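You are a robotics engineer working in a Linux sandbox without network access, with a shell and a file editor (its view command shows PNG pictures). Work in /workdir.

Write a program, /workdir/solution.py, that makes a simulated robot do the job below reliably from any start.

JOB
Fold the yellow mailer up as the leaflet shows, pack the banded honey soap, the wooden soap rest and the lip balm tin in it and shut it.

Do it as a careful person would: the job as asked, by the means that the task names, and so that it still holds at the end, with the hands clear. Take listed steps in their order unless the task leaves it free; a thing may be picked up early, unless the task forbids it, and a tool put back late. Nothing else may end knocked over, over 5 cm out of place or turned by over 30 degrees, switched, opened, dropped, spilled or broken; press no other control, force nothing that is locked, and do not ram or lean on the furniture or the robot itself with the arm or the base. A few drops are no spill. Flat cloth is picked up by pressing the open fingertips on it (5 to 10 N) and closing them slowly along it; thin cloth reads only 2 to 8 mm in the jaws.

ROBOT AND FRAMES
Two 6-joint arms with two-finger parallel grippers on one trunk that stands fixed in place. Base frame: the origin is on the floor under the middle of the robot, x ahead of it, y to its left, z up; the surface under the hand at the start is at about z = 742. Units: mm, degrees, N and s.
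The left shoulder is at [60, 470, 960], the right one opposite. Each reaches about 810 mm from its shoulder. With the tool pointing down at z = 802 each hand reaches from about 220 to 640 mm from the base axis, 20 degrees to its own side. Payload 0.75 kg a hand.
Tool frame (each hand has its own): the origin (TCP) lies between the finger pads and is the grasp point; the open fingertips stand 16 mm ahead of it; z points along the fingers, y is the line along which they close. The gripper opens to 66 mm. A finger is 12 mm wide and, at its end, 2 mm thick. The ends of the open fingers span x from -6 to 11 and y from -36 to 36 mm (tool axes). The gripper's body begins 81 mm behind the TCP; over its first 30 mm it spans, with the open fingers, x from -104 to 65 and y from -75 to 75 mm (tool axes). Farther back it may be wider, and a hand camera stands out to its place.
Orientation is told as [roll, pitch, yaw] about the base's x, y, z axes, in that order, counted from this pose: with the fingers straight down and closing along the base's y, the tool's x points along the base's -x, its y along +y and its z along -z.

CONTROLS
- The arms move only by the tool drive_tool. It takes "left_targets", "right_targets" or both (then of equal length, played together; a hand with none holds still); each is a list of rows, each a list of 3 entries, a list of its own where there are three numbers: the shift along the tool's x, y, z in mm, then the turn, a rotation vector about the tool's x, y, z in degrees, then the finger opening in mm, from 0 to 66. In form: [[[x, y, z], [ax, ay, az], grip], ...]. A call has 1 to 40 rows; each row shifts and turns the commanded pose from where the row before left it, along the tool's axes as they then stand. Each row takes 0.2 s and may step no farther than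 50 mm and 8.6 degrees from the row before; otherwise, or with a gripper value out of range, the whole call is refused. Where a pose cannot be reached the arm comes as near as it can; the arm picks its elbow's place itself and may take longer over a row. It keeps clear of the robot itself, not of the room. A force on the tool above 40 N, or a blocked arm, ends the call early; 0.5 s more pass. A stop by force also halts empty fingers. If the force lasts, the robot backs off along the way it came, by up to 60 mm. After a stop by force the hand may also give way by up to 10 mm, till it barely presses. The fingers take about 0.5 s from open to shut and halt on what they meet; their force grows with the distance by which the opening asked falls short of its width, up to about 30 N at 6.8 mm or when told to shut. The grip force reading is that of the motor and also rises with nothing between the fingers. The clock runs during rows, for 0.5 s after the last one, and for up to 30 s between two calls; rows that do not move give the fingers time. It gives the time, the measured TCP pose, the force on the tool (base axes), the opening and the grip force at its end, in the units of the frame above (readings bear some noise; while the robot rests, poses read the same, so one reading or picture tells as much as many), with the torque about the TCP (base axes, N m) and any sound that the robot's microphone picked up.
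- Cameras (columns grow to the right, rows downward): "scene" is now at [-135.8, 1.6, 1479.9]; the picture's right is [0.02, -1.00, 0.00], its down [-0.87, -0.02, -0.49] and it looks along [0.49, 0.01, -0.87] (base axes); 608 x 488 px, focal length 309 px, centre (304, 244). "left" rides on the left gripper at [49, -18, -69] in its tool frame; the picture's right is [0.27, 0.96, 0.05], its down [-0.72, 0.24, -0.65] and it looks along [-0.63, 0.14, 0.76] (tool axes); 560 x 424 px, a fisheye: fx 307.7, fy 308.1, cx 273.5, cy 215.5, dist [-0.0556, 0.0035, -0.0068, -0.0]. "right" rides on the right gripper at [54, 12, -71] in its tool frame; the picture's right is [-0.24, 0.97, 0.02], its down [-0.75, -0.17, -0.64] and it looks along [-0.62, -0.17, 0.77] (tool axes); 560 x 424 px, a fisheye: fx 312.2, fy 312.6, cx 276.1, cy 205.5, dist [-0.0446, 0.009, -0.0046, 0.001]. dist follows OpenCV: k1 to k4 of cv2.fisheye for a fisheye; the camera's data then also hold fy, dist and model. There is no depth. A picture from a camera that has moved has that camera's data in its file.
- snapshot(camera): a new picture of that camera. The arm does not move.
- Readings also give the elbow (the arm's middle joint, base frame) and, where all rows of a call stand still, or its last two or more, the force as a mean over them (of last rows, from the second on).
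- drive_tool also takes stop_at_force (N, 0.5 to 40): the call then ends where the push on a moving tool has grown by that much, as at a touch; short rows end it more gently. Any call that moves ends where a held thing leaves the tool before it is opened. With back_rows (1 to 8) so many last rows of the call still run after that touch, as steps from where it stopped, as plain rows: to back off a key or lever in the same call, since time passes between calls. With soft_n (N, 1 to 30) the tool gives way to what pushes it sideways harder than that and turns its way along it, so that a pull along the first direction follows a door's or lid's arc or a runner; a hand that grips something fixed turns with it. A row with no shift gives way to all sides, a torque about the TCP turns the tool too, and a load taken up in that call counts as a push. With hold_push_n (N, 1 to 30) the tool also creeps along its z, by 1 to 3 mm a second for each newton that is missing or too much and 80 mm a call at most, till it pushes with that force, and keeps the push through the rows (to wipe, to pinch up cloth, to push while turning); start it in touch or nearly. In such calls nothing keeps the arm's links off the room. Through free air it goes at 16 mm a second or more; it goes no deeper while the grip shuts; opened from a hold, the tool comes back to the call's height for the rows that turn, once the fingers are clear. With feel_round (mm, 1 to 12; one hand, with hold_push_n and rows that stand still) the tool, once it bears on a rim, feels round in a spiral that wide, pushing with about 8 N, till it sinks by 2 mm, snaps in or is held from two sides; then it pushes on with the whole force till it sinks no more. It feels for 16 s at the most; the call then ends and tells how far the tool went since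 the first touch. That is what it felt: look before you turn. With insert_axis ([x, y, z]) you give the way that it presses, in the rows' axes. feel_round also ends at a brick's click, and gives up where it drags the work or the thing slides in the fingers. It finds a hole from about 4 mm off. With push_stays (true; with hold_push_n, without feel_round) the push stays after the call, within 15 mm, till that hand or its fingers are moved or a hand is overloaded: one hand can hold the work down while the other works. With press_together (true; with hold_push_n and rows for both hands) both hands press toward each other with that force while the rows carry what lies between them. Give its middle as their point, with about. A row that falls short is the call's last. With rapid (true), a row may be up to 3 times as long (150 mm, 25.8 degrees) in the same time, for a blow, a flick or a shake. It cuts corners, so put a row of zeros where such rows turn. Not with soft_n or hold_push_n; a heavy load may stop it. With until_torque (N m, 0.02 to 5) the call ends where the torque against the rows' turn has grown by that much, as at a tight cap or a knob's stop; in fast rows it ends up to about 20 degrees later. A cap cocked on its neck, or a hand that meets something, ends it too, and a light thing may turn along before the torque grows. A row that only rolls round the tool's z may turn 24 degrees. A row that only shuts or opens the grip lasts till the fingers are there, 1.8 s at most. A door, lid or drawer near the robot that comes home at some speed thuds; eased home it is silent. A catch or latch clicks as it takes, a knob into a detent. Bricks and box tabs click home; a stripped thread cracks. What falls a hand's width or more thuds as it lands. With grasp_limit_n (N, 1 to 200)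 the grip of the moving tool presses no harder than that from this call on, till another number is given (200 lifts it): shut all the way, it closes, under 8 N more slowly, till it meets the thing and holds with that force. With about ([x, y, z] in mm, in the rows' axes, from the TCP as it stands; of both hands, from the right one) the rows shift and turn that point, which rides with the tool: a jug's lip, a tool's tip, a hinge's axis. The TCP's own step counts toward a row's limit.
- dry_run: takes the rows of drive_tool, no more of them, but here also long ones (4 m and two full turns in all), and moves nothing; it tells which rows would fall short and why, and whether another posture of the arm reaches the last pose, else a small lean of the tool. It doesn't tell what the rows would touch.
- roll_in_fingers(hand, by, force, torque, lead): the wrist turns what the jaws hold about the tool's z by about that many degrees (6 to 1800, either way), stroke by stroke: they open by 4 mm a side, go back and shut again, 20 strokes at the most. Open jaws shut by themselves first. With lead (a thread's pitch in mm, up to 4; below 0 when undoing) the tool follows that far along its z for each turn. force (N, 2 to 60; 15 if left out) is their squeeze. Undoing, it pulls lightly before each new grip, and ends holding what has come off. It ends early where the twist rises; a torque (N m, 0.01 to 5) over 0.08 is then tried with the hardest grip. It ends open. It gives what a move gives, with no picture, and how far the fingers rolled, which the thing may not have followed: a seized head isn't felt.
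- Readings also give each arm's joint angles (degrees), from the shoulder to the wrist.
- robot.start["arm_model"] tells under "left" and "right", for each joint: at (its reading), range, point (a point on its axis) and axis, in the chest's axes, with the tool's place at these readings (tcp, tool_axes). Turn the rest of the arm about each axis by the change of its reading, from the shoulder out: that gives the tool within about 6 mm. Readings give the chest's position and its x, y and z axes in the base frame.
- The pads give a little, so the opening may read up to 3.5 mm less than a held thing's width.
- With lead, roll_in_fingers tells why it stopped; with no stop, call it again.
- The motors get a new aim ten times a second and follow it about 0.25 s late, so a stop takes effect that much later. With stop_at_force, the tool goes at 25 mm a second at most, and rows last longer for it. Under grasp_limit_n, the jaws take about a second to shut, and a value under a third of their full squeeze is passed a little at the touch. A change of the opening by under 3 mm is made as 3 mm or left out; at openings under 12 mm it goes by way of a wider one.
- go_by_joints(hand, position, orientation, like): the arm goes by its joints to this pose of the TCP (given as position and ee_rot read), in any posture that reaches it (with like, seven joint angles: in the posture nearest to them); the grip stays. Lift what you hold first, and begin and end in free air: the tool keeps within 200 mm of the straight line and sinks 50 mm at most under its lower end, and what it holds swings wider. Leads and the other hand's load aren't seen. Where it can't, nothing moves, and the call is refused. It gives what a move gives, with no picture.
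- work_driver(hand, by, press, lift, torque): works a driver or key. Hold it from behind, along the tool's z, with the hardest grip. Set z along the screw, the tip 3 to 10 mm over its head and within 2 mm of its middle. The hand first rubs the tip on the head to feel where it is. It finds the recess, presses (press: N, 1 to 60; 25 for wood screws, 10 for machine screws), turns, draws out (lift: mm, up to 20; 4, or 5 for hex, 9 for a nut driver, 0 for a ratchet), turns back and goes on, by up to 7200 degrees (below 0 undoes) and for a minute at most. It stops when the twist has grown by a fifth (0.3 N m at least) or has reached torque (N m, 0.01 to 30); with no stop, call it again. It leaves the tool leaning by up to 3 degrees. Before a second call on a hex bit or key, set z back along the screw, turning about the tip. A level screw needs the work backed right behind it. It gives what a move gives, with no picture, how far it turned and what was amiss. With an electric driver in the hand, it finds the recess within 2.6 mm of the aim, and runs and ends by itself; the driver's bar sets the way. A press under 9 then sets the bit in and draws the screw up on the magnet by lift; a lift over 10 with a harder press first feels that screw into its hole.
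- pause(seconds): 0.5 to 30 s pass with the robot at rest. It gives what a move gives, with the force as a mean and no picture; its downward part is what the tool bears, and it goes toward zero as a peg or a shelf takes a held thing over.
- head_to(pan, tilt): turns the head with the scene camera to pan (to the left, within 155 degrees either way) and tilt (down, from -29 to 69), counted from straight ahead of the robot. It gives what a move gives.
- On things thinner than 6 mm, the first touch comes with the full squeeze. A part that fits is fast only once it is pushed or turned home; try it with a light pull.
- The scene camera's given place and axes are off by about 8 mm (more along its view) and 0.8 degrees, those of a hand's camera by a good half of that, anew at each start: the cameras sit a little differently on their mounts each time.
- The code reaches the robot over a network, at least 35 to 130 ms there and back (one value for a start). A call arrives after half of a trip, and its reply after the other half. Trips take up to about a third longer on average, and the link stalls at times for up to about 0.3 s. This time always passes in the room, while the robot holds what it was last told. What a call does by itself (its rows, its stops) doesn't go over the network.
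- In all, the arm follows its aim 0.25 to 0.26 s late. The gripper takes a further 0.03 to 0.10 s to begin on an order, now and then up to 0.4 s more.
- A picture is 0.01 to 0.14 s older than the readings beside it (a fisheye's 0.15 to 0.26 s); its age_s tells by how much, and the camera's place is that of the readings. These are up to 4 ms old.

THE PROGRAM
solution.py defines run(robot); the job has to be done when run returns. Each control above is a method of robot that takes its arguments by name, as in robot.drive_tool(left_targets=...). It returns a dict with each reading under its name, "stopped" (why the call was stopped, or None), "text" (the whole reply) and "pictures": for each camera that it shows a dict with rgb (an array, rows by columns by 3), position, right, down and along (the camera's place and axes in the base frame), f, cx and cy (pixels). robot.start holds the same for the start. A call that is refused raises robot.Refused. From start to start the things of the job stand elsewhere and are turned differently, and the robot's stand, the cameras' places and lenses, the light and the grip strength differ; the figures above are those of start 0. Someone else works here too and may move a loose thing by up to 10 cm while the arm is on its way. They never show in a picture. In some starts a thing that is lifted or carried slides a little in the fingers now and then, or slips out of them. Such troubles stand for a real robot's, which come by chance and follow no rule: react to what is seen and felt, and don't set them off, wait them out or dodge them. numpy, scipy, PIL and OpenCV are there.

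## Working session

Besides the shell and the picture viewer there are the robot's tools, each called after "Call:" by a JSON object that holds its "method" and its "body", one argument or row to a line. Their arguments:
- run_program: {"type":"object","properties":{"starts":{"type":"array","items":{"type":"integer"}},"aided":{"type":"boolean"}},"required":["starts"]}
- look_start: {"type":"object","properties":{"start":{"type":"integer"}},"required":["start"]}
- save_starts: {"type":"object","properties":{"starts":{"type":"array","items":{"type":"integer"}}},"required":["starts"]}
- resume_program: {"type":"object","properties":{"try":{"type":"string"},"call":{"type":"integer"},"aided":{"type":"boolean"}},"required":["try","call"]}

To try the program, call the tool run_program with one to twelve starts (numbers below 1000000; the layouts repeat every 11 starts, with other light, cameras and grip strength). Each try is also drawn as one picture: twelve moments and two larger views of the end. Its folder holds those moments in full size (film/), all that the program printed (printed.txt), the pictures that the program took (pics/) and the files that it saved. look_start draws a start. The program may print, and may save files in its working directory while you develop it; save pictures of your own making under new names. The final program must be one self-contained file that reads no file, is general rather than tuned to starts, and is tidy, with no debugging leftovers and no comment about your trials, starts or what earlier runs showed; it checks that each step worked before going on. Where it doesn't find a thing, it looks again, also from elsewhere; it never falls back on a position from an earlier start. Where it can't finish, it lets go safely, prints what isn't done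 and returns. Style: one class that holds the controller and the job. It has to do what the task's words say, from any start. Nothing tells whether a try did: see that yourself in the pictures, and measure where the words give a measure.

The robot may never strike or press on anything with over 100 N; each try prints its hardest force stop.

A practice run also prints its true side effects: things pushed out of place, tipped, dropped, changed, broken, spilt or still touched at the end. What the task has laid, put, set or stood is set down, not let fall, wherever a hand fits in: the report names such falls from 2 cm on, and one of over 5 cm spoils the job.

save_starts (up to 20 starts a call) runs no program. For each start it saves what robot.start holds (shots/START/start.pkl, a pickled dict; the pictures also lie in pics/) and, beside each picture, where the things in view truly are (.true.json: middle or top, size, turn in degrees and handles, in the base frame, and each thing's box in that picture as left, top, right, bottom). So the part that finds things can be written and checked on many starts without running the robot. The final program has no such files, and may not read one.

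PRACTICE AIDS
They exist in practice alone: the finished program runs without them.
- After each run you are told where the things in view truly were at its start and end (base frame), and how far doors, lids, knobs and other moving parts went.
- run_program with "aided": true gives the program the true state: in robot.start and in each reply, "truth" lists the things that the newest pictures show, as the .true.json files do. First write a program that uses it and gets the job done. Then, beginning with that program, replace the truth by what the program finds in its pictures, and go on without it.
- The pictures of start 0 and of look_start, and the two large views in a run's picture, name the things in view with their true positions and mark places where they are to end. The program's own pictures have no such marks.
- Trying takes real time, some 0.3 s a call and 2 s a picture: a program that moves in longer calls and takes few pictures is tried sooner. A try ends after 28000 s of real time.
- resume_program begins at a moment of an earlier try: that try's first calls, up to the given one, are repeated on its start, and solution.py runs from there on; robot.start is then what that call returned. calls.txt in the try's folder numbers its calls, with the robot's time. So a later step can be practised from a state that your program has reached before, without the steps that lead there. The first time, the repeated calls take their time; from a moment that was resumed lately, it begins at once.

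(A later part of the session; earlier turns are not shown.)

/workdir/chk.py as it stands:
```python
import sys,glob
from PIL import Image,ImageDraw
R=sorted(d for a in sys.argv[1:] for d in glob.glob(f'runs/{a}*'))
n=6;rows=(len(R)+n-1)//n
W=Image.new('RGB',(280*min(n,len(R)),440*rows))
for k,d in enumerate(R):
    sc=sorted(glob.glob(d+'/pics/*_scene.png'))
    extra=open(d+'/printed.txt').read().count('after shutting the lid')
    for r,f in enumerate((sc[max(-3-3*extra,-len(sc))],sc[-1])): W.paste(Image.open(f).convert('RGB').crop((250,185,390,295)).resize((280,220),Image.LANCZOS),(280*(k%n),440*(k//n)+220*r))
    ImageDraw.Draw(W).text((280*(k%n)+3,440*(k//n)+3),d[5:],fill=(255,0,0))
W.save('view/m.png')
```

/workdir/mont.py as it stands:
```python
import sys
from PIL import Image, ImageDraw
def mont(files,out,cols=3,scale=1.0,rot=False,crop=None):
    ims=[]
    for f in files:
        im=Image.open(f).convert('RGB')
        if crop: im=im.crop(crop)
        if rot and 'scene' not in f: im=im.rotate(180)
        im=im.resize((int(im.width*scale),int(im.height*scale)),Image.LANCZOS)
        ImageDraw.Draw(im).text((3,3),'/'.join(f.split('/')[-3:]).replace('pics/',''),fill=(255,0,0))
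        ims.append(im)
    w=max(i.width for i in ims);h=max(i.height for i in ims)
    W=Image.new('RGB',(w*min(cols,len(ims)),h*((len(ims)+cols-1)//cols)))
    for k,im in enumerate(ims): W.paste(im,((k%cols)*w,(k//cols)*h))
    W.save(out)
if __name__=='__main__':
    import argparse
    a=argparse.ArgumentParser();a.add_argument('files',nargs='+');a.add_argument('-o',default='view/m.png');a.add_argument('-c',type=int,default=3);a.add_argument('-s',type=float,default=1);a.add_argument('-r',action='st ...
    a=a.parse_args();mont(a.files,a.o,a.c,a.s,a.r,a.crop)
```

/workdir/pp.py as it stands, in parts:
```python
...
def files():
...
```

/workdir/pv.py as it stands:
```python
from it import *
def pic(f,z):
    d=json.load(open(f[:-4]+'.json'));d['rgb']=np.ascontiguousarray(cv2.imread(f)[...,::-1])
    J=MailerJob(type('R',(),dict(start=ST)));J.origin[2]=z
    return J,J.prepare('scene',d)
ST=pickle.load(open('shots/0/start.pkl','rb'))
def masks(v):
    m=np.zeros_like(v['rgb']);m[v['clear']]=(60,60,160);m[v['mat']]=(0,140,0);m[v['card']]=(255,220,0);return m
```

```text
truly, at the start (base frame, mm): yellow mailer middle [368.0, 118.0, 733.0], turned -85.0 degrees; banded honey soap middle [434.0, 524.0, 742.0], turned 175.0 degrees; yellow mailer inside top [372.0, 119.0, 734.0], turned -85.0 degrees; wooden soap rest middle [546.0, -174.0, 740.0], turned -18.0 degrees; lip balm tin middle [383.0, -188.0, 741.0], turned -109.0 degrees; yellow mailer left inner wall middle [353.0, 310.0, 733.0], turned to 0.0 degrees (shut 90.0, open 0.0); yellow mailer left back ear middle [440.0, 248.0, 733.0], turned to 0.0 degrees (shut 90.0, open 0.0); yellow mailer left wall top middle [355.0, 279.0, 733.0], turned to 0.0 degrees (shut 90.0, open 0.0); yellow mailer left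 outer wall middle [358.0, 248.0, 733.0], turned to -0.0 degrees (shut 90.0, open 0.0); yellow mailer right inner wall middle [384.0, -73.0, 733.0], turned to 0.0 degrees (shut 90.0, open 0.0); yellow mailer left lid wing middle [523.0, 243.0, 733.0], turned to 0.0 degrees (shut 90.0, open 0.0); yellow mailer right wall top middle [382.0, -43.0, 733.0], turned to 0.0 degrees (shut 90.0, open 0.0); yellow mailer right front ear middle [297.0, -12.0, 733.0], turned to -0.0 degrees (shut 90.0, open 0.0); yellow mailer right outer wall middle [379.0, -12.0, 733.0], turned to -0.0 degrees (shut 90.0, open 0.0); yellow mailer left front ear middle [277.0, 235.0, 733.0], turned to -0.0 degrees (shut 90.0, open 0.0); yellow mailer right back ear middle [460.0, 2.0, 733.0], turned to 0.0 degrees (shut 90.0, open 0.0)
truly, at the end (base frame, mm): yellow mailer right wall top middle [357.0, -98.0, 788.0], turned to 87.3 degrees (shut 90.0, open 0.0); yellow mailer left wall top middle [364.0, 101.0, 788.0], turned to 92.8 degrees (shut 90.0, open 0.0); yellow mailer right outer wall middle [356.0, -102.0, 761.0], turned to 89.5 degrees (shut 90.0, open 0.0); yellow mailer left outer wall middle [364.0, 104.0, 761.0], turned to 89.5 degrees (shut 90.0, open 0.0); yellow mailer right inner wall middle [357.0, -94.0, 761.0], turned to 91.9 degrees (shut 90.0, open 0.0); yellow mailer left inner wall middle [364.0, 97.0, 761.0], turned to 86.4 degrees (shut 90.0, open 0.0); yellow mailer lid middle [361.0, 1.0, 786.0], turned to 91.3 degrees (shut 90.0, open 0.0); yellow mailer front wall middle [305.0, 3.0, 760.0], turned to 89.2 degrees (shut 90.0, open 0.0); kitchen roll middle [292.0, 665.0, 846.0], turned -111.0 degrees; surface cleaner bottle middle [724.0, -278.0, 844.0],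 turned 138.0 degrees; charcoal soap middle [383.0, -277.0, 476.0], turned -87.0 degrees; carrot soap middle [381.0, -222.0, 476.0], turned -89.0 degrees; lavender soap middle [386.0, -332.0, 476.0], turned -85.0 degrees
truly, parts that move: yellow mailer left inner wall turns from 90 (shut) to 0 (open) degrees: 0 at the start, 0 to 100.7 on the way, 86.4 at the end; yellow mailer left back ear turns from 90 (shut) to 0 (open) degrees: 0 at the start, -0.1 to 172 on the way, 89.5 at the end; yellow mailer left wall top turns from 90 (shut) to 0 (open) degrees: 0 at the start, 0 to 98.8 on the way, 92.8 at the end; yellow mailer left outer wall turns from 90 (shut) to 0 (open) degrees: -0 at the start, -2 to 90.6 on the way, 89.5 at the end; yellow mailer right inner wall turns from 90 (shut) to 0 (open) degrees: 0 at the start, 0 to 101.1 on the way, 91.9 at the end; yellow mailer left lid wing turns from 90 (shut) to 0 (open) degrees: 0 at the start, 0 to 167.8 on the way, 98.3 at the end; yellow mailer right wall top turns from 90 (shut) to 0 (open) degrees: 0 at the start, 0 to 98.6 on the way, 87.3 at the end; yellow mailer right front ear turns from 90 (shut) to 0 (open) degrees: -0 at the start, -74.9 to 172 on the way, 89.5 at the end
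Not right yet after drawing the blank into place.
Not right yet after folding the front wall.

start 143: the program ran to its end; ended at 1237 s after 533 calls; force stops 0; side effects: none; picture: runs/087_start143/film.png
truly, at the start (base frame, mm): yellow mailer middle [333.0, -40.0, 744.0], turned -99.0 degrees; banded honey soap middle [450.0, 317.0, 753.0], turned 56.0 degrees; yellow mailer inside top [337.0, -41.0, 745.0], turned -99.0 degrees; wooden soap rest middle [491.0, -316.0, 751.0], turned 89.0 degrees; lip balm tin middle [370.0, -297.0, 752.0], turned -73.0 degrees; yellow mailer left outer wall middle [355.0, 95.0, 744.0], turned to -0.0 degrees (shut 90.0, open 0.0); yellow mailer left wall top middle [360.0, 128.0, 744.0], turned to 0.0 degrees (shut 90.0, open 0.0); yellow mailer left front ear middle [268.0, 99.0, 744.0], turned to -0.0 degrees (shut 90.0, open 0.0); yellow mailer left inner wall middle [365.0, 161.0, 744.0], turned to 0.0 degrees (shut 90.0, open 0.0); yellow mailer left back ear middle [438.0, 72.0, 744.0], turned to 0.0 degrees (shut 90.0, open 0.0); yellow mailer front wall middle [246.0, -26.0, 744.0], turned to 0.0 degrees (shut 90.0, open 0.0); yellow mailer back wall middle [419.0, -55.0, 744.0], turned to -0.0 degrees (shut 90.0, open 0.0); yellow mailer right inner wall middle [300.0, -242.0, 744.0], turned to 0.0 degrees (shut 90.0, open 0.0); yellow mailer right wall top middle [305.0, -209.0, 744.0], turned to 0.0 degrees (shut 90.0, open 0.0); yellow mailer right outer wall middle [311.0, -175.0, 744.0], turned to 0.0 degrees (shut 90.0, open 0.0); yellow mailer left lid wing middle [523.0, 47.0, 744.0], turned to 0.0 degrees (shut 90.0, open 0.0)
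truly, at the end (base frame, mm): yellow mailer right wall top middle [359.0, -113.0, 805.0], turned to 88.2 degrees (shut 90.0, open 0.0); yellow mailer left wall top middle [374.0, 93.0, 805.0], turned to 92.7 degrees (shut 90.0, open 0.0); yellow mailer right outer wall middle [359.0, -116.0, 775.0], turned to 89.6 degrees (shut 90.0, open 0.0); yellow mailer right inner wall middle [360.0, -109.0, 775.0], turned to 91.1 degrees (shut 90.0, open 0.0); yellow mailer left outer wall middle [375.0, 96.0, 775.0], turned to 89.6 degrees (shut 90.0, open 0.0); yellow mailer left inner wall middle [374.0, 89.0, 775.0], turned to 86.6 degrees (shut 90.0, open 0.0); yellow mailer lid middle [367.0, -10.0, 803.0], turned to 91.2 degrees (shut 90.0, open 0.0); yellow mailer front wall middle [310.0, -6.0, 774.0], turned to 89.2 degrees (shut 90.0, open 0.0); surface cleaner bottle middle [467.0, 537.0, 855.0], turned 35.0 degrees; mailer leaflet middle [698.0, 383.0, 875.0], turned -90.0 degrees; soda crystals tub middle [711.0, -449.0, 798.0], turned -81.0 degrees
truly, parts that move: yellow mailer left outer wall turns from 90 (shut) to 0 (open) degrees: -0 at the start, -3 to 90.5 on the way, 89.6 at the end; yellow mailer left wall top turns from 90 (shut) to 0 (open) degrees: 0 at the start, 0 to 98.1 on the way, 92.7 at the end; yellow mailer left front ear turns from 90 (shut) to 0 (open) degrees: -0 at the start, -75.7 to 172 on the way, 89.5 at the end; yellow mailer left inner wall turns from 90 (shut) to 0 (open) degrees: 0 at the start, 0 to 110.1 on the way, 86.6 at the end; yellow mailer left back ear turns from 90 (shut) to 0 (open) degrees: 0 at the start, -0.3 to 172 on the way, 89.5 at the end; yellow mailer front wall turns from 90 (shut) to 0 (open) degrees: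 0 at the start, -23.8 to 161.8 on the way, 89.2 at the end; yellow mailer back wall turns from 90 (shut) to 0 (open) degrees: -0 at the start, -0 to 137.9 on the way, 91.1 at the end; yellow mailer right inner wall turns from 90 (shut) to 0 (open) degrees: 0 at the start, 0 to 109.5 on the way, 91.1 at the end
Not right yet after folding the front wall.

start 144: the program ran to its end; ended at 1233 s after 522 calls; force stops 0; side effects: none; picture: runs/087_start144/film.png
truly, at the start (base frame, mm): yellow mailer middle [423.0, 119.0, 744.0], turned -65.0 degrees; banded honey soap middle [352.0, 433.0, 753.0], turned 85.0 degrees; yellow mailer inside top [426.0, 121.0, 745.0], turned -65.0 degrees; wooden soap rest middle [537.0, -208.0, 751.0], turned -123.0 degrees; lip balm tin middle [364.0, -221.0, 751.0], turned -66.0 degrees; yellow mailer right front ear middle [405.0, -26.0, 744.0], turned to -0.0 degrees (shut 90.0, open 0.0); yellow mailer left outer wall middle [366.0, 241.0, 744.0], turned to -0.0 degrees (shut 90.0, open 0.0); yellow mailer left wall top middle [353.0, 270.0, 744.0], turned to 0.0 degrees (shut 90.0, open 0.0); yellow mailer left front ear middle [301.0, 199.0, 744.0], turned to -0.0 degrees (shut 90.0, open 0.0); yellow mailer left inner wall middle [339.0, 299.0, 744.0], turned to 0.0 degrees (shut 90.0, open 0.0); yellow mailer left back ear middle [441.0, 264.0, 744.0], turned to 0.0 degrees (shut 90.0, open 0.0); yellow mailer right wall top middle [494.0, -32.0, 744.0], turned to 0.0 degrees (shut 90.0, open 0.0); yellow mailer right inner wall middle [507.0, -61.0, 744.0], turned to 0.0 degrees (shut 90.0, open 0.0); yellow mailer front wall middle [352.0, 86.0, 744.0], turned to -0.0 degrees (shut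 90.0, open 0.0); yellow mailer right outer wall middle [480.0, -3.0, 744.0], turned to -0.0 degrees (shut 90.0, open 0.0); yellow mailer back wall middle [495.0, 153.0, 744.0], turned to -0.0 degrees (shut 90.0, open 0.0)
truly, at the end (base frame, mm): yellow mailer right wall top middle [372.0, -108.0, 801.0], turned to 91.0 degrees (shut 90.0, open 0.0); yellow mailer left wall top middle [389.0, 96.0, 801.0], turned to 93.0 degrees (shut 90.0, open 0.0); yellow mailer right outer wall middle [372.0, -111.0, 773.0], turned to 89.5 degrees (shut 90.0, open 0.0); yellow mailer left outer wall middle [389.0, 99.0, 773.0], turned to 89.5 degrees (shut 90.0, open 0.0); yellow mailer right inner wall middle [373.0, -104.0, 773.0], turned to 88.3 degrees (shut 90.0, open 0.0); yellow mailer left inner wall middle [389.0, 92.0, 773.0], turned to 86.3 degrees (shut 90.0, open 0.0); yellow mailer lid middle [381.0, -6.0, 799.0], turned to 91.5 degrees (shut 90.0, open 0.0); yellow mailer front wall middle [331.0, -2.0, 772.0], turned to 89.2 degrees (shut 90.0, open 0.0); surface cleaner bottle middle [484.0, 630.0, 854.0], turned -107.0 degrees; soda crystals tub middle [715.0, -339.0, 798.0], turned 99.0 degrees
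truly, parts that move: yellow mailer right front ear turns from 90 (shut) to 0 (open) degrees: -0 at the start, -74.3 to 172 on the way, 89.4 at the end; yellow mailer left outer wall turns from 90 (shut) to 0 (open) degrees: -0 at the start, -1.5 to 90.6 on the way, 89.5 at the end; yellow mailer left wall top turns from 90 (shut) to 0 (open) degrees: 0 at the start, 0 to 99.2 on the way, 93 at the end; yellow mailer left front ear turns from 90 (shut) to 0 (open) degrees: -0 at the start, -74.3 to 172 on the way, 89.4 at the end; yellow mailer left inner wall turns from 90 (shut) to 0 (open) degrees: 0 at the start, 0 to 107.4 on the way, 86.3 at the end; yellow mailer left back ear turns from 90 (shut) to 0 (open) degrees: 0 at the start, -0.1 to 172 on the way, 89.4 at the end; yellow mailer right wall top turns from 90 (shut) to 0 (open) degrees: 0 at the start, 0 to 98.9 on the way, 91 at the end; yellow mailer right inner wall turns from 90 (shut) to 0 (open) degrees: 0 at the start, 0 to 108.8 on the way, 88.3 at the end
Not right yet after folding the front wall.

start 145: the program ran to its end; ended at 1128 s after 496 calls; force stops 0; side effects: none; picture: runs/087_start145/film.png
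truly, at the start (base frame, mm): yellow mailer middle [325.0, -34.0, 741.0], turned -122.0 degrees; banded honey soap middle [470.0, 340.0, 750.0], turned -89.0 degrees; yellow mailer inside top [328.0, -37.0, 742.0], turned -122.0 degrees; wooden soap rest middle [403.0, -341.0, 748.0], turned -111.0 degrees; lip balm tin middle [329.0, -299.0, 748.0], turned -118.0 degrees; yellow mailer left front ear middle [314.0, 110.0, 741.0], turned to -0.0 degrees (shut 90.0, open 0.0); yellow mailer left outer wall middle [392.0, 73.0, 741.0], turned to -0.0 degrees (shut 90.0, open 0.0); yellow mailer left wall top middle [410.0, 103.0, 741.0], turned to 0.0 degrees (shut 90.0, open 0.0); yellow mailer left inner wall middle [428.0, 131.0, 741.0], turned to 0.0 degrees (shut 90.0, open 0.0); yellow mailer front wall middle [252.0, 11.0, 741.0], turned to 0.0 degrees (shut 90.0, open 0.0); yellow mailer left back ear middle [459.0, 20.0, 741.0], turned to 0.0 degrees (shut 90.0, open 0.0); yellow mailer back wall middle [398.0, -80.0, 741.0], turned to -0.0 degrees (shut 90.0, open 0.0); yellow mailer right back ear middle [335.0, -178.0, 741.0], turned to 0.0 degrees (shut 90.0, open 0.0); yellow mailer right lid wing middle [414.0, -216.0, 741.0], turned to 0.0 degrees (shut 90.0, open 0.0); yellow mailer left lid wing middle [527.0, -34.0, 741.0], turned to 0.0 degrees (shut 90.0, open 0.0); yellow mailer right front ear middle [191.0, -89.0, 741.0], turned to -0.0 degrees (shut 90.0, open 0.0)
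truly, at the end (base frame, mm): yellow mailer right wall top middle [365.0, -88.0, 803.0], turned to 93.7 degrees (shut 90.0, open 0.0); yellow mailer left wall top middle [370.0, 97.0, 803.0], turned to 93.4 degrees (shut 90.0, open 0.0); yellow mailer right outer wall middle [365.0, -92.0, 772.0], turned to 89.6 degrees (shut 90.0, open 0.0); yellow mailer left outer wall middle [370.0, 100.0, 772.0], turned to 89.6 degrees (shut 90.0, open 0.0); yellow mailer right inner wall middle [365.0, -84.0, 772.0], turned to 85.7 degrees (shut 90.0, open 0.0); yellow mailer left inner wall middle [370.0, 93.0, 772.0], turned to 85.9 degrees (shut 90.0, open 0.0); yellow mailer right lid wing middle [366.0, -77.0, 778.0], turned to 97.8 degrees (shut 90.0, open 0.0); yellow mailer lid middle [368.0, 4.0, 801.0], turned to 91.2 degrees (shut 90.0, open 0.0); yellow mailer front wall middle [312.0, 6.0, 772.0], turned to 89.2 degrees (shut 90.0, open 0.0); kitchen roll middle [594.0, 495.0, 854.0], turned -21.0 degrees; surface cleaner bottle middle [544.0, -536.0, 852.0], turned 90.0 degrees
truly, parts that move: yellow mailer left front ear turns from 90 (shut) to 0 (open) degrees: -0 at the start, -72.3 to 172 on the way, 89.5 at the end; yellow mailer left outer wall turns from 90 (shut) to 0 (open) degrees: -0 at the start, -2.4 to 90.5 on the way, 89.6 at the end; yellow mailer left wall top turns from 90 (shut) to 0 (open) degrees: 0 at the start, -0.3 to 99 on the way, 93.4 at the end; yellow mailer left inner wall turns from 90 (shut) to 0 (open) degrees: 0 at the start, -0.2 to 108.2 on the way, 85.9 at the end; yellow mailer front wall turns from 90 (shut) to 0 (open) degrees: 0 at the start, -23.4 to 161 on the way, 89.2 at the end; yellow mailer left back ear turns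 from 90 (shut) to 0 (open) degrees: 0 at the start, -0.1 to 172 on the way, 89.5 at the end; yellow mailer back wall turns from 90 (shut) to 0 (open) degrees: -0 at the start, -0 to 137.4 on the way, 91.2 at the end; yellow mailer right back ear turns from 90 (shut) to 0 (open) degrees: 0 at the start, 0 to 172 on the way, 89.5 at the end
Not right yet after drawing the blank into place.

start 146: the program ran to its end; ended at 1163 s after 501 calls; force stops 0; side effects: none; picture: runs/087_start146/film.png
truly, at the start (base frame, mm): yellow mailer middle [354.0, 41.0, 741.0], turned -91.0 degrees; banded honey soap middle [450.0, 353.0, 751.0], turned -13.0 degrees; yellow mailer inside top [359.0, 41.0, 742.0], turned -91.0 degrees; wooden soap rest middle [540.0, -209.0, 747.0], turned -3.0 degrees; lip balm tin middle [330.0, -267.0, 748.0], turned -117.0 degrees; yellow mailer left outer wall middle [356.0, 161.0, 741.0], turned to -0.0 degrees (shut 90.0, open 0.0); yellow mailer left wall top middle [356.0, 191.0, 741.0], turned to 0.0 degrees (shut 90.0, open 0.0); yellow mailer left front ear middle [274.0, 156.0, 741.0], turned to -0.0 degrees (shut 90.0, open 0.0); yellow mailer left inner wall middle [356.0, 221.0, 741.0], turned to 0.0 degrees (shut 90.0, open 0.0); yellow mailer left back ear middle [438.0, 154.0, 741.0], turned to 0.0 degrees (shut 90.0, open 0.0); yellow mailer front wall middle [271.0, 42.0, 741.0], turned to 0.0 degrees (shut 90.0, open 0.0); yellow mailer back wall middle [438.0, 40.0, 741.0], turned to -0.0 degrees (shut 90.0, open 0.0); yellow mailer left lid wing middle [521.0, 140.0, 741.0], turned to 0.0 degrees (shut 90.0, open 0.0); yellow mailer right inner wall middle [353.0, -140.0, 741.0], turned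 to 0.0 degrees (shut 90.0, open 0.0); yellow mailer right wall top middle [353.0, -110.0, 741.0], turned to 0.0 degrees (shut 90.0, open 0.0); yellow mailer right outer wall middle [353.0, -80.0, 741.0], turned to -0.0 degrees (shut 90.0, open 0.0)
truly, at the end (base frame, mm): yellow mailer right wall top middle [367.0, -96.0, 794.0], turned to 93.5 degrees (shut 90.0, open 0.0); yellow mailer left wall top middle [388.0, 83.0, 795.0], turned to 91.1 degrees (shut 90.0, open 0.0); yellow mailer right outer wall middle [366.0, -100.0, 768.0], turned to 89.5 degrees (shut 90.0, open 0.0); yellow mailer left outer wall middle [389.0, 86.0, 768.0], turned to 89.5 degrees (shut 90.0, open 0.0); yellow mailer right inner wall middle [367.0, -93.0, 768.0], turned to 85.7 degrees (shut 90.0, open 0.0); yellow mailer left inner wall middle [388.0, 79.0, 768.0], turned to 88.1 degrees (shut 90.0, open 0.0); yellow mailer right lid wing middle [369.0, -86.0, 773.0], turned to 98.1 degrees (shut 90.0, open 0.0); yellow mailer lid middle [378.0, -7.0, 792.0], turned to 91.3 degrees (shut 90.0, open 0.0); yellow mailer front wall middle [321.0, 0.0, 767.0], turned to 89.2 degrees (shut 90.0, open 0.0); kitchen roll middle [717.0, -378.0, 854.0], turned 3.0 degrees
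truly, parts that move: yellow mailer left outer wall turns from 90 (shut) to 0 (open) degrees: -0 at the start, -2.1 to 90.6 on the way, 89.5 at the end; yellow mailer left wall top turns from 90 (shut) to 0 (open) degrees: 0 at the start, 0 to 99.2 on the way, 91.1 at the end; yellow mailer left front ear turns from 90 (shut) to 0 (open) degrees: -0 at the start, -71.2 to 172 on the way, 89.5 at the end; yellow mailer left inner wall turns from 90 (shut) to 0 (open) degrees: 0 at the start, 0 to 100.3 on the way, 88.1 at the end; yellow mailer left back ear turns from 90 (shut) to 0 (open) degrees: 0 at the start, -0.2 to 172 on the way, 89.5 at the end; yellow mailer front wall turns from 90 (shut) to 0 (open) degrees: 0 at the start, -22 to 160.7 on the way, 89.2 at the end; yellow mailer back wall turns from 90 (shut) to 0 (open) degrees: -0 at the start, -0 to 137.3 on the way, 91.1 at the end; yellow mailer left lid wing turns from 90 (shut) to 0 (open) degrees: 0 at the start, 0 to 169.2 on the way, 99.8 at the end

start 147: the program ran to its end; ended at 1172 s after 511 calls; force stops 0; side effects: none; picture: runs/087_start147/film.png
truly, at the start (base frame, mm): yellow mailer middle [389.0, -14.0, 750.0], turned -120.0 degrees; banded honey soap middle [460.0, 401.0, 759.0], turned 129.0 degrees; yellow mailer inside top [393.0, -16.0, 751.0], turned -120.0 degrees; wooden soap rest middle [558.0, -280.0, 757.0], turned 13.0 degrees; lip balm tin middle [410.0, -237.0, 758.0], turned -116.0 degrees; yellow mailer right inner wall middle [290.0, -185.0, 750.0], turned to 0.0 degrees (shut 90.0, open 0.0); yellow mailer right back ear middle [400.0, -159.0, 750.0], turned to 0.0 degrees (shut 90.0, open 0.0); yellow mailer right wall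 top middle [307.0, -156.0, 750.0], turned to 0.0 degrees (shut 90.0, open 0.0); yellow mailer right outer wall middle [324.0, -127.0, 750.0], turned to -0.0 degrees (shut 90.0, open 0.0); yellow mailer right lid wing middle [478.0, -194.0, 750.0], turned to 0.0 degrees (shut 90.0, open 0.0); yellow mailer front wall middle [317.0, 28.0, 750.0], turned to 0.0 degrees (shut 90.0, open 0.0); yellow mailer right front ear middle [258.0, -77.0, 750.0], turned to -0.0 degrees (shut 90.0, open 0.0); yellow mailer left front ear middle [378.0, 131.0, 750.0], turned to -0.0 degrees (shut 90.0, open 0.0); yellow mailer back wall middle [462.0, -57.0, 750.0], turned to -0.0 degrees (shut 90.0, open 0.0); yellow mailer lid middle [533.0, -98.0, 750.0], turned to -0.0 degrees (shut 90.0, open 0.0); yellow mailer left outer wall middle [455.0, 98.0, 750.0], turned to -0.0 degrees (shut 90.0, open 0.0)
truly, at the end (base frame, mm): yellow mailer left wall top middle [372.0, 96.0, 811.0], turned to 92.8 degrees (shut 90.0, open 0.0); yellow mailer right wall top middle [373.0, -97.0, 810.0], turned to 93.4 degrees (shut 90.0, open 0.0); yellow mailer left outer wall middle [372.0, 99.0, 780.0], turned to 89.6 degrees (shut 90.0, open 0.0); yellow mailer right outer wall middle [373.0, -100.0, 780.0], turned to 89.6 degrees (shut 90.0, open 0.0); yellow mailer left inner wall middle [372.0, 92.0, 780.0], turned to 86.5 degrees (shut 90.0, open 0.0); yellow mailer right inner wall middle [373.0, -93.0, 780.0], turned to 85.9 degrees (shut 90.0, open 0.0); yellow mailer lid middle [373.0, 0.0, 808.0], turned to 91.4 degrees (shut 90.0, open 0.0); yellow mailer front wall middle [319.0, -1.0, 780.0], turned to 89.2 degrees (shut 90.0, open 0.0); surface cleaner bottle middle [403.0,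 588.0, 861.0], turned -3.0 degrees; mailer leaflet middle [762.0, 354.0, 881.0], turned -81.0 degrees; nettle soap middle [392.0, -253.0, 490.0], turned -89.0 degrees; carrot soap middle [391.0, -309.0, 490.0], turned -94.0 degrees
truly, parts that move: yellow mailer right inner wall turns from 90 (shut) to 0 (open) degrees: 0 at the start, 0 to 99.7 on the way, 85.9 at the end; yellow mailer right back ear turns from 90 (shut) to 0 (open) degrees: 0 at the start, 0 to 172 on the way, 89.5 at the end; yellow mailer right wall top turns from 90 (shut) to 0 (open) degrees: 0 at the start, 0 to 99.2 on the way, 93.4 at the end; yellow mailer right outer wall turns from 90 (shut) to 0 (open) degrees: -0 at the start, -0.4 to 90.4 on the way, 89.6 at the end; yellow mailer right lid wing turns from 90 (shut) to 0 (open) degrees: 0 at the start, 0 to 166.3 on the way, 96.8 at the end; yellow mailer front wall turns from 90 (shut) to 0 (open) degrees: 0 at the start, -20.2 to 161.6 on the way, 89.2 at the end; yellow mailer right front ear turns from 90 (shut) to 0 (open) degrees: -0 at the start, -75.2 to 172 on the way, 89.5 at the end; yellow mailer left front ear turns from 90 (shut) to 0 (open) degrees: -0 at the start, -75.2 to 172 on the way, 89.5 at the end
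Not right yet after drawing the blank into place.
Not right yet after folding the front wall.

start 148: the program ran to its end; ended at 1275 s after 556 calls; force stops 0; side effects: none; picture: runs/087_start148/film.png
truly, at the start (base frame, mm): yellow mailer middle [359.0, 96.0, 743.0], turned -140.0 degrees; banded honey soap middle [340.0, 411.0, 752.0], turned -4.0 degrees; yellow mailer inside top [361.0, 92.0, 744.0], turned -140.0 degrees; wooden soap rest middle [499.0, -245.0, 750.0], turned -101.0 degrees; lip balm tin middle [368.0, -230.0, 750.0], turned -104.0 degrees; yellow mailer left front ear middle [390.0, 236.0, 743.0], turned to -0.0 degrees (shut 90.0, open 0.0); yellow mailer left outer wall middle [453.0, 176.0, 743.0], turned to -0.0 degrees (shut 90.0, open 0.0); yellow mailer left wall top middle [480.0, 199.0, 743.0], turned to 0.0 degrees (shut 90.0, open 0.0); yellow mailer left inner wall middle [506.0, 221.0, 743.0], turned to 0.0 degrees (shut 90.0, open 0.0); yellow mailer right lid wing middle [392.0, -105.0, 743.0], turned to 0.0 degrees (shut 90.0, open 0.0); yellow mailer right back ear middle [328.0, -44.0, 743.0], turned to 0.0 degrees (shut 90.0, open 0.0); yellow mailer front wall middle [302.0, 162.0, 743.0], turned to 0.0 degrees (shut 90.0, open 0.0); yellow mailer left back ear middle [502.0, 104.0, 743.0], turned to 0.0 degrees (shut 90.0, open 0.0); yellow mailer right wall top middle [237.0, -8.0, 743.0], turned to -0.0 degrees (shut 90.0, open 0.0); yellow mailer right inner wall middle [211.0, -30.0, 743.0], turned to -0.0 degrees (shut 90.0, open 0.0); yellow mailer right outer wall middle [264.0, 15.0, 743.0], turned to -0.0 degrees (shut 90.0, open 0.0)
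truly, at the end (base frame, mm): yellow mailer left wall top middle [376.0, 87.0, 806.0], turned to 92.8 degrees (shut 90.0, open 0.0); yellow mailer right wall top middle [370.0, -93.0, 806.0], turned to 92.8 degrees (shut 90.0, open 0.0); yellow mailer left outer wall middle [376.0, 90.0, 775.0], turned to 89.6 degrees (shut 90.0, open 0.0); yellow mailer right outer wall middle [370.0, -96.0, 775.0], turned to 89.6 degrees (shut 90.0, open 0.0); yellow mailer left inner wall middle [376.0, 83.0, 775.0], turned to 86.5 degrees (shut 90.0, open 0.0); yellow mailer right inner wall middle [370.0, -89.0, 775.0], turned to 86.5 degrees (shut 90.0, open 0.0); yellow mailer lid middle [373.0, -3.0, 803.0], turned to 91.3 degrees (shut 90.0, open 0.0); yellow mailer front wall middle [316.0, -1.0, 774.0], turned to 89.3 degrees (shut 90.0, open 0.0); surface cleaner bottle middle [373.0, 606.0, 854.0], turned 85.0 degrees; kitchen roll middle [685.0, -407.0, 856.0], turned -75.0 degrees; mailer leaflet middle [658.0, 461.0, 874.0], turned -78.0 degrees
truly, parts that move: yellow mailer left front ear turns from 90 (shut) to 0 (open) degrees: -0 at the start, -77.3 to 172 on the way, 89.5 at the end; yellow mailer left outer wall turns from 90 (shut) to 0 (open) degrees: -0 at the start, -2.3 to 90.4 on the way, 89.6 at the end; yellow mailer left wall top turns from 90 (shut) to 0 (open) degrees: 0 at the start, 0 to 98.9 on the way, 92.8 at the end; yellow mailer left inner wall turns from 90 (shut) to 0 (open) degrees: 0 at the start, 0 to 109.7 on the way, 86.5 at the end; yellow mailer right lid wing turns from 90 (shut) to 0 (open) degrees: 0 at the start, 0 to 165.7 on the way, 96.4 at the end; yellow mailer right back ear turns from 90 (shut) to 0 (open) degrees: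 0 at the start, 0 to 172 on the way, 89.5 at the end; yellow mailer front wall turns from 90 (shut) to 0 (open) degrees: 0 at the start, -22.5 to 162.3 on the way, 89.3 at the end; yellow mailer left back ear turns from 90 (shut) to 0 (open) degrees: 0 at the start, -0.2 to 172 on the way, 89.5 at the end
Not right yet after drawing the blank into place.
Not right yet after folding the front wall.
While packing the lip balm tin: the fingers missed the lip balm tin.
Not right yet after packing the lip balm tin.

start 149: the program ran to its end; ended at 1137 s after 563 calls; force stops 0; side effects: none; picture: runs/087_start149/film.png
truly, at the start (base frame, mm): yellow mailer middle [333.0, 129.0, 747.0], turned -94.0 degrees; banded honey soap middle [392.0, 418.0, 756.0], turned 119.0 degrees; yellow mailer inside top [337.0, 128.0, 748.0], turned -94.0 degrees; wooden soap rest middle [506.0, -208.0, 754.0], turned 25.0 degrees; lip balm tin middle [343.0, -194.0, 754.0], turned -85.0 degrees; yellow mailer right wall top middle [322.0, -33.0, 747.0], turned to 0.0 degrees (shut 90.0, open 0.0); yellow mailer right inner wall middle [320.0, -65.0, 747.0], turned to 0.0 degrees (shut 90.0, open 0.0); yellow mailer right outer wall middle [325.0, -1.0, 747.0], turned to -0.0 degrees (shut 90.0, open 0.0); yellow mailer right front ear middle [241.0, 13.0, 747.0], turned to -0.0 degrees (shut 90.0, open 0.0); yellow mailer left outer wall middle [342.0, 258.0, 747.0], turned to -0.0 degrees (shut 90.0, open 0.0); yellow mailer left wall top middle [344.0, 290.0, 747.0], turned to 0.0 degrees (shut 90.0, open 0.0); yellow mailer left back ear middle [425.0, 244.0, 747.0], turned to 0.0 degrees (shut 90.0, open 0.0); yellow mailer right back ear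 middle [409.0, 2.0, 747.0], turned to 0.0 degrees (shut 90.0, open 0.0); yellow mailer left inner wall middle [346.0, 322.0, 747.0], turned to 0.0 degrees (shut 90.0, open 0.0); yellow mailer left front ear middle [257.0, 255.0, 747.0], turned to -0.0 degrees (shut 90.0, open 0.0); yellow mailer back wall middle [418.0, 123.0, 747.0], turned to -0.0 degrees (shut 90.0, open 0.0)
truly, at the end (base frame, mm): yellow mailer middle [387.0, 5.0, 747.0], turned -92.0 degrees; banded honey soap middle [391.0, 46.0, 759.0], turned -1.0 degrees; yellow mailer inside top [392.0, 5.0, 748.0], turned -92.0 degrees; wooden soap rest middle [392.0, -33.0, 757.0], turned 178.0 degrees; lip balm tin middle [339.0, -340.0, 754.0], turned -84.0 degrees; yellow mailer right lid wing middle [440.0, -106.0, 860.0], turned to 0.1 degrees (shut 90.0, open 0.0); yellow mailer left lid wing middle [446.0, 113.0, 860.0], turned to 0.1 degrees (shut 90.0, open 0.0); yellow mailer right wall top middle [385.0, -92.0, 805.0], turned to 92.4 degrees (shut 90.0, open 0.0); yellow mailer left wall top middle [390.0, 102.0, 804.0], turned to 93.6 degrees (shut 90.0, open 0.0); yellow mailer right outer wall middle [385.0, -95.0, 776.0], turned to 89.5 degrees (shut 90.0, open 0.0); yellow mailer left outer wall middle [390.0, 105.0, 776.0], turned to 89.5 degrees (shut 90.0, open 0.0); yellow mailer right inner wall middle [385.0, -88.0, 776.0], turned to 86.9 degrees (shut 90.0, open 0.0); yellow mailer left inner wall middle [390.0, 98.0, 776.0], turned to 85.6 degrees (shut 90.0, open 0.0); yellow mailer tuck flap middle [443.0, 4.0, 940.0], turned to -0.0 degrees (shut 90.0, open 0.0); yellow mailer lid middle [443.0, 4.0, 859.0], turned to -0.6 degrees (shut 90.0, open 0.0); yellow mailer front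 wall middle [331.0, 7.0, 775.0], turned to 89.4 degrees (shut 90.0, open 0.0)
truly, parts that move: yellow mailer right wall top turns from 90 (shut) to 0 (open) degrees: 0 at the start, 0 to 98.9 on the way, 92.4 at the end; yellow mailer right inner wall turns from 90 (shut) to 0 (open) degrees: 0 at the start, 0 to 109.4 on the way, 86.9 at the end; yellow mailer right outer wall turns from 90 (shut) to 0 (open) degrees: -0 at the start, -0.9 to 90.5 on the way, 89.5 at the end; yellow mailer right front ear turns from 90 (shut) to 0 (open) degrees: -0 at the start, -77.8 to 172 on the way, 89.5 at the end; yellow mailer left outer wall turns from 90 (shut) to 0 (open) degrees: -0 at the start, -1 to 90.5 on the way, 89.5 at the end; yellow mailer left wall top turns from 90 (shut) to 0 (open) degrees: 0 at the start, 0 to 98.7 on the way, 93.6 at the end; yellow mailer left back ear turns from 90 (shut) to 0 (open) degrees: 0 at the start, -0.1 to 172 on the way, 89.5 at the end; yellow mailer right back ear turns from 90 (shut) to 0 (open) degrees: 0 at the start, 0 to 172 on the way, 89.5 at the end
Not right yet after drawing the blank into place.
Not right yet after folding the front wall.
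While packing the lip balm tin: the lip balm tin is no longer where it was seen.
Not right yet after packing the lip balm tin.
While packing the lip balm tin: the fingers missed the lip balm tin.
Not right yet after packing the lip balm tin.
While packing the lip balm tin: the lip balm tin is no longer where it was seen.
Not right yet after packing the lip balm tin.
While packing the lip balm tin: a thing slipped out of the fingers.
Not right yet after packing the lip balm tin.
Stopped: packing the lip balm tin did not work. Not done: pack the lip balm tin, fold the left wing, fold the right wing, fold the tuck flap, shut the lid.
```

```bash
cd /workdir
python3 mont.py $(ls runs/087_start139/pics/*.png | tail -6 | head -3) -o view/a.png -s 0.8; python3 - <<'EOF'
import sys;sys.argv=['x']
from pp import files
from mont import mont
F=[f for f in files() if '087_start149' in f][-8:];print(F);mont(F,'view/m.png',4,0.6)
EOF
ls runs/087_start139/pics/*.png | tail -34 | sed 's/.*\///' | tr '\n' ' '
```

```text
['runs/087_start149/pics/074_right.png', 'runs/087_start149/pics/099_right.png', 'runs/087_start149/pics/410_left.png', 'runs/087_start149/pics/439_right.png', 'runs/087_start149/pics/485_right.png', 'runs/087_start149/pics/504_right.png', 'runs/087_start149/pics/548_right.png', 'runs/087_start149/pics/567_right.png']
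544_scene.png 545_left.png 546_right.png 551_scene.png 552_left.png 560_scene.png 561_left.png 562_right.png 567_scene.png 568_left.png 588_scene.png 589_left.png 590_right.png 592_scene.png 593_left.png 594_right.png 601_scene.png 602_left.png 603_right.png 605_scene.png 606_left.png 607_right.png 614_scene.png 615_left.png 616_right.png 618_scene.png 619_left.png 620_right.png 627_scene.png 628_left.png 629_right.png 631_scene.png 632_left.png 633_right.png 
```

View /workdir/view/a.png

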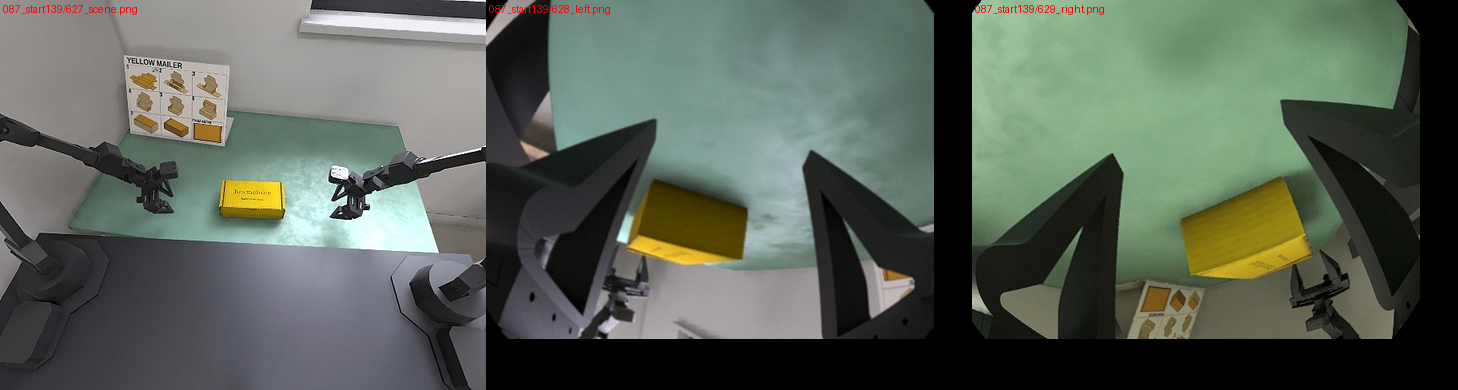

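View /workdir/view/m.png

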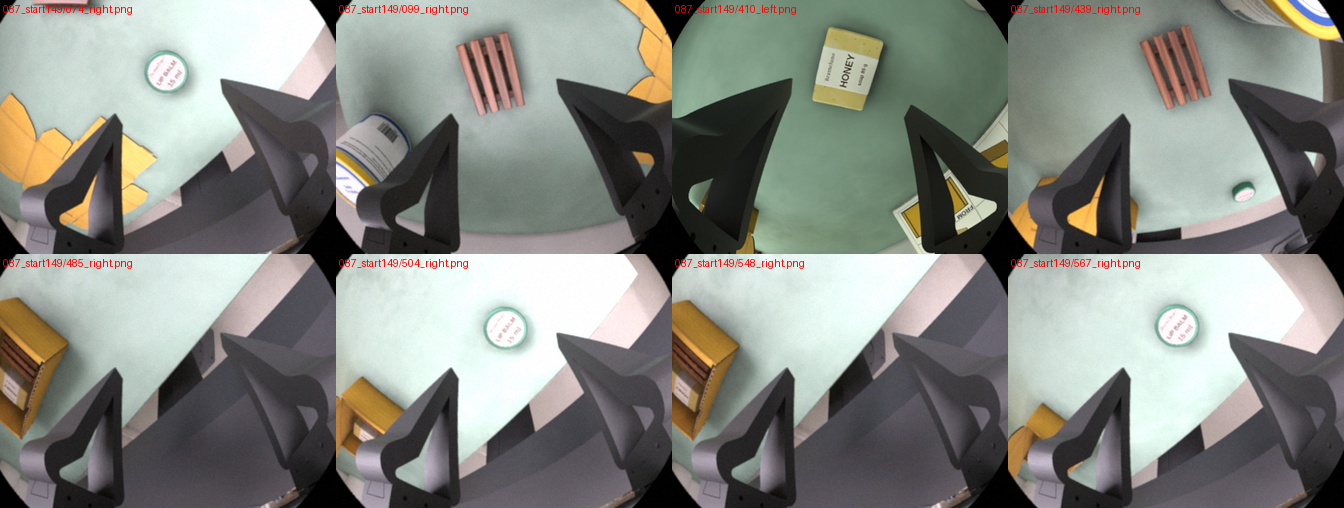

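```bash
cd /workdir && python3 chk.py 087 && wc -l src/*.py solution.py && cat src/ee_things.py
```

```text
   120 src/a_head.py
    41 src/b_kin.py
   204 src/c_move.py
    88 src/cc_box.py
   234 src/d_see.py
   130 src/e_locate.py
    84 src/ee_things.py
   139 src/f_fold.py
    57 src/g_ears.py
    82 src/h_sides.py
   168 src/i_pack.py
    91 src/j_lid.py
   224 src/k_job.py
  1662 solution.py
  3324 total
    # ------------------------------------------------------------------ finding the things

    @staticmethod
    def looks(name, cell, yaw, scale, foot, glare):
        """How a thing stands out from the mat from above, in red, blue and brightness, and the area that counts.

        foot is where its underside appears beside its top; glare is how far the mat round it has paled toward white."""
        length, width, _ = np.array(THINGS[name]) * scale
        x, y = np.mgrid[-64:64.1:cell, -64:64.1:cell]
        along, across = np.abs(x * cos(yaw) + y * sin(yaw)), np.abs(y * cos(yaw) - x * sin(yaw))
        outside = np.hypot(x, y) - 0.47 * width if name == TIN else np.maximum(along - length / 2, across - width / 2)
        white, honey, wood, green = np.array([(0.25, 0.1, 0.3), (0.35, -0.5, 0.17), (0.5, 0.0, -0.35), (-0.2, -0.05, -0.25)])
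        if name == TIN:
            parts = [(np.minimum(np.hypot(x, y), np.hypot(x - foot[0], y - foot[1])) - 0.52 * width, green), (outside, white)]
        else:
            parts = [(outside, np.where((along < 0.26 * length)[..., None], white, honey) if name == SOAP else wood)]
        picture = glare * white * (0.3, 0, 1)
        for distance, tint in parts:
            picture = picture + np.clip(0.5 - distance / (cell + 2), 0, 1)[..., None] * (tint - picture)
        area = outside < 7 + 3 * cell
        picture = (picture - picture[area].mean(0)) * area[..., None]
        return picture / np.linalg.norm(picture), area.astype(float)

    def match_thing(self, name, view, low, high, cell, yaws, scales):
        """The best match for a thing between two corners on the table."""
        x, y = np.mgrid[low[0]:high[0]:cell, low[1]:high[1]:cell]
        pixels = self.project(view, np.stack([x, y, np.full_like(x, self.origin[2] + THINGS[name][2])], -1))
        red, green, blue = cv2.split(np.log(8 + cv2.GaussianBlur(cv2.remap(
            view["colour"], pixels.astype(np.float32), None, cv2.INTER_LINEAR, borderValue=MAT.tolist()), (0, 0), 0.6 + 1.4 / cell)))
        layers = [np.clip(red - green, -0.4, 0.5), np.maximum(blue - green, -0.9), np.maximum(green, 3.8) / 2]
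        grey = np.log(8 + np.median(view["colour"][np.abs(view["colour"][..., 1] - 38) < 25], 0))
        own = {SOAP: (blue - green < -0.25) | (green > 5), REST: (red - green > grey[0] - grey[1] + 0.1) & (blue - green > -0.5),
               TIN: (green > 4.85) & (blue - green > -0.2)}[name].astype(np.float32)
        eye = self.camera_pose(view)[0] - np.r_[np.add(low, high) / 2, self.origin[2]]
        foot = 0.8 * THINGS[name][2] * eye[:2] / eye[2]
        best = dict(score=-1.0)
        for yaw, scale, glare in product(yaws, scales, (0, 1.2) if name == TIN else (0,)):
            picture, area = self.looks(name, cell, yaw, scale, foot, glare)
            spread = cv2.filter2D(sum(layer ** 2 for layer in layers), -1, area) - sum(
                cv2.filter2D(layer, -1, area) ** 2 for layer in layers) / area.sum()
            scores = sum(cv2.filter2D(layer, -1, picture[..., k]) for k, layer in enumerate(layers))
            scores /= np.sqrt(spread + 0.002 * area.sum())
            scores *= np.minimum(cv2.filter2D(own, -1, area) / (0.25 * area.sum()), 1)
            spot = np.unravel_index(scores.argmax(), scores.shape)
            if scores[spot] > best["score"]:
                best = dict(name=name, score=scores[spot], place=np.array([x[spot], y[spot]]), yaw=yaw,
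                            size=np.array(THINGS[name]) * scale, view=view)
        return best

    def without_mailer(self, view):
        """The picture with the mailer painted over like the mat, so that a thing beside it stands out."""
        shape = self.silhouette(view, self.outline(self.frames(self.state()))[0])
        margin = np.ones((9, 9) if view["camera"] == "scene" else (31, 31))
        card = cv2.dilate(view["card"].astype(np.uint8), np.ones((3, 3)))
        mailer = cv2.erode(shape, margin) | (cv2.dilate(shape, margin) & card)
        return dict(view, colour=np.where(mailer[..., None], MAT, view["colour"]).astype(np.float32))

    def spot(self, name, view, low=(210, -620), high=(720, 680)):
        yaws = [0] if name == TIN else range(0, 180, 15)
        return max((self.match_thing(name, version, low, high, 4.0, yaws, [1]) for version in (view, self.without_mailer(view))),
                   key=itemgetter("score"))

    def find(self, name):
        """Seeks a thing on the table, if need be with the hands' cameras from two places each and with the head turned several ways."""
        self.park()
        thing = self.spot(name, self.look("scene"))
        if thing["score"] < 0.6:
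            sightings = [thing] + [self.spot(name, self.look(hand)) for hand in HANDS]
            self.aside(*HANDS)
            sightings += [self.spot(name, self.look(hand)) for hand in HANDS]
            for gaze in GAZES[1:] + (self.gaze,):
                self.turn_head(gaze)
                sightings.append(self.spot(name, self.look("scene")))
            thing = max(sightings, key=itemgetter("score"))
        return thing if thing["score"] > 0.45 else None

    def pinpoint(self, hand, thing):
        """The thing's exact place and turn, from the camera of the hand above it. Only a clear match counts as a sign that it has moved."""
        name = thing["name"]
        seen = self.spot(name, self.look(hand), thing["place"] - 150, thing["place"] + 150)
        if seen["score"] > 0.5:
            thing = seen
        yaws = [0] if name == TIN else thing["yaw"] + np.arange(-10, 10.1, 2.5)
        return self.match_thing(name, seen["view"], thing["place"] - 76, thing["place"] + 76, 1.0, yaws, np.linspace(0.92, 1.1, 5))
```

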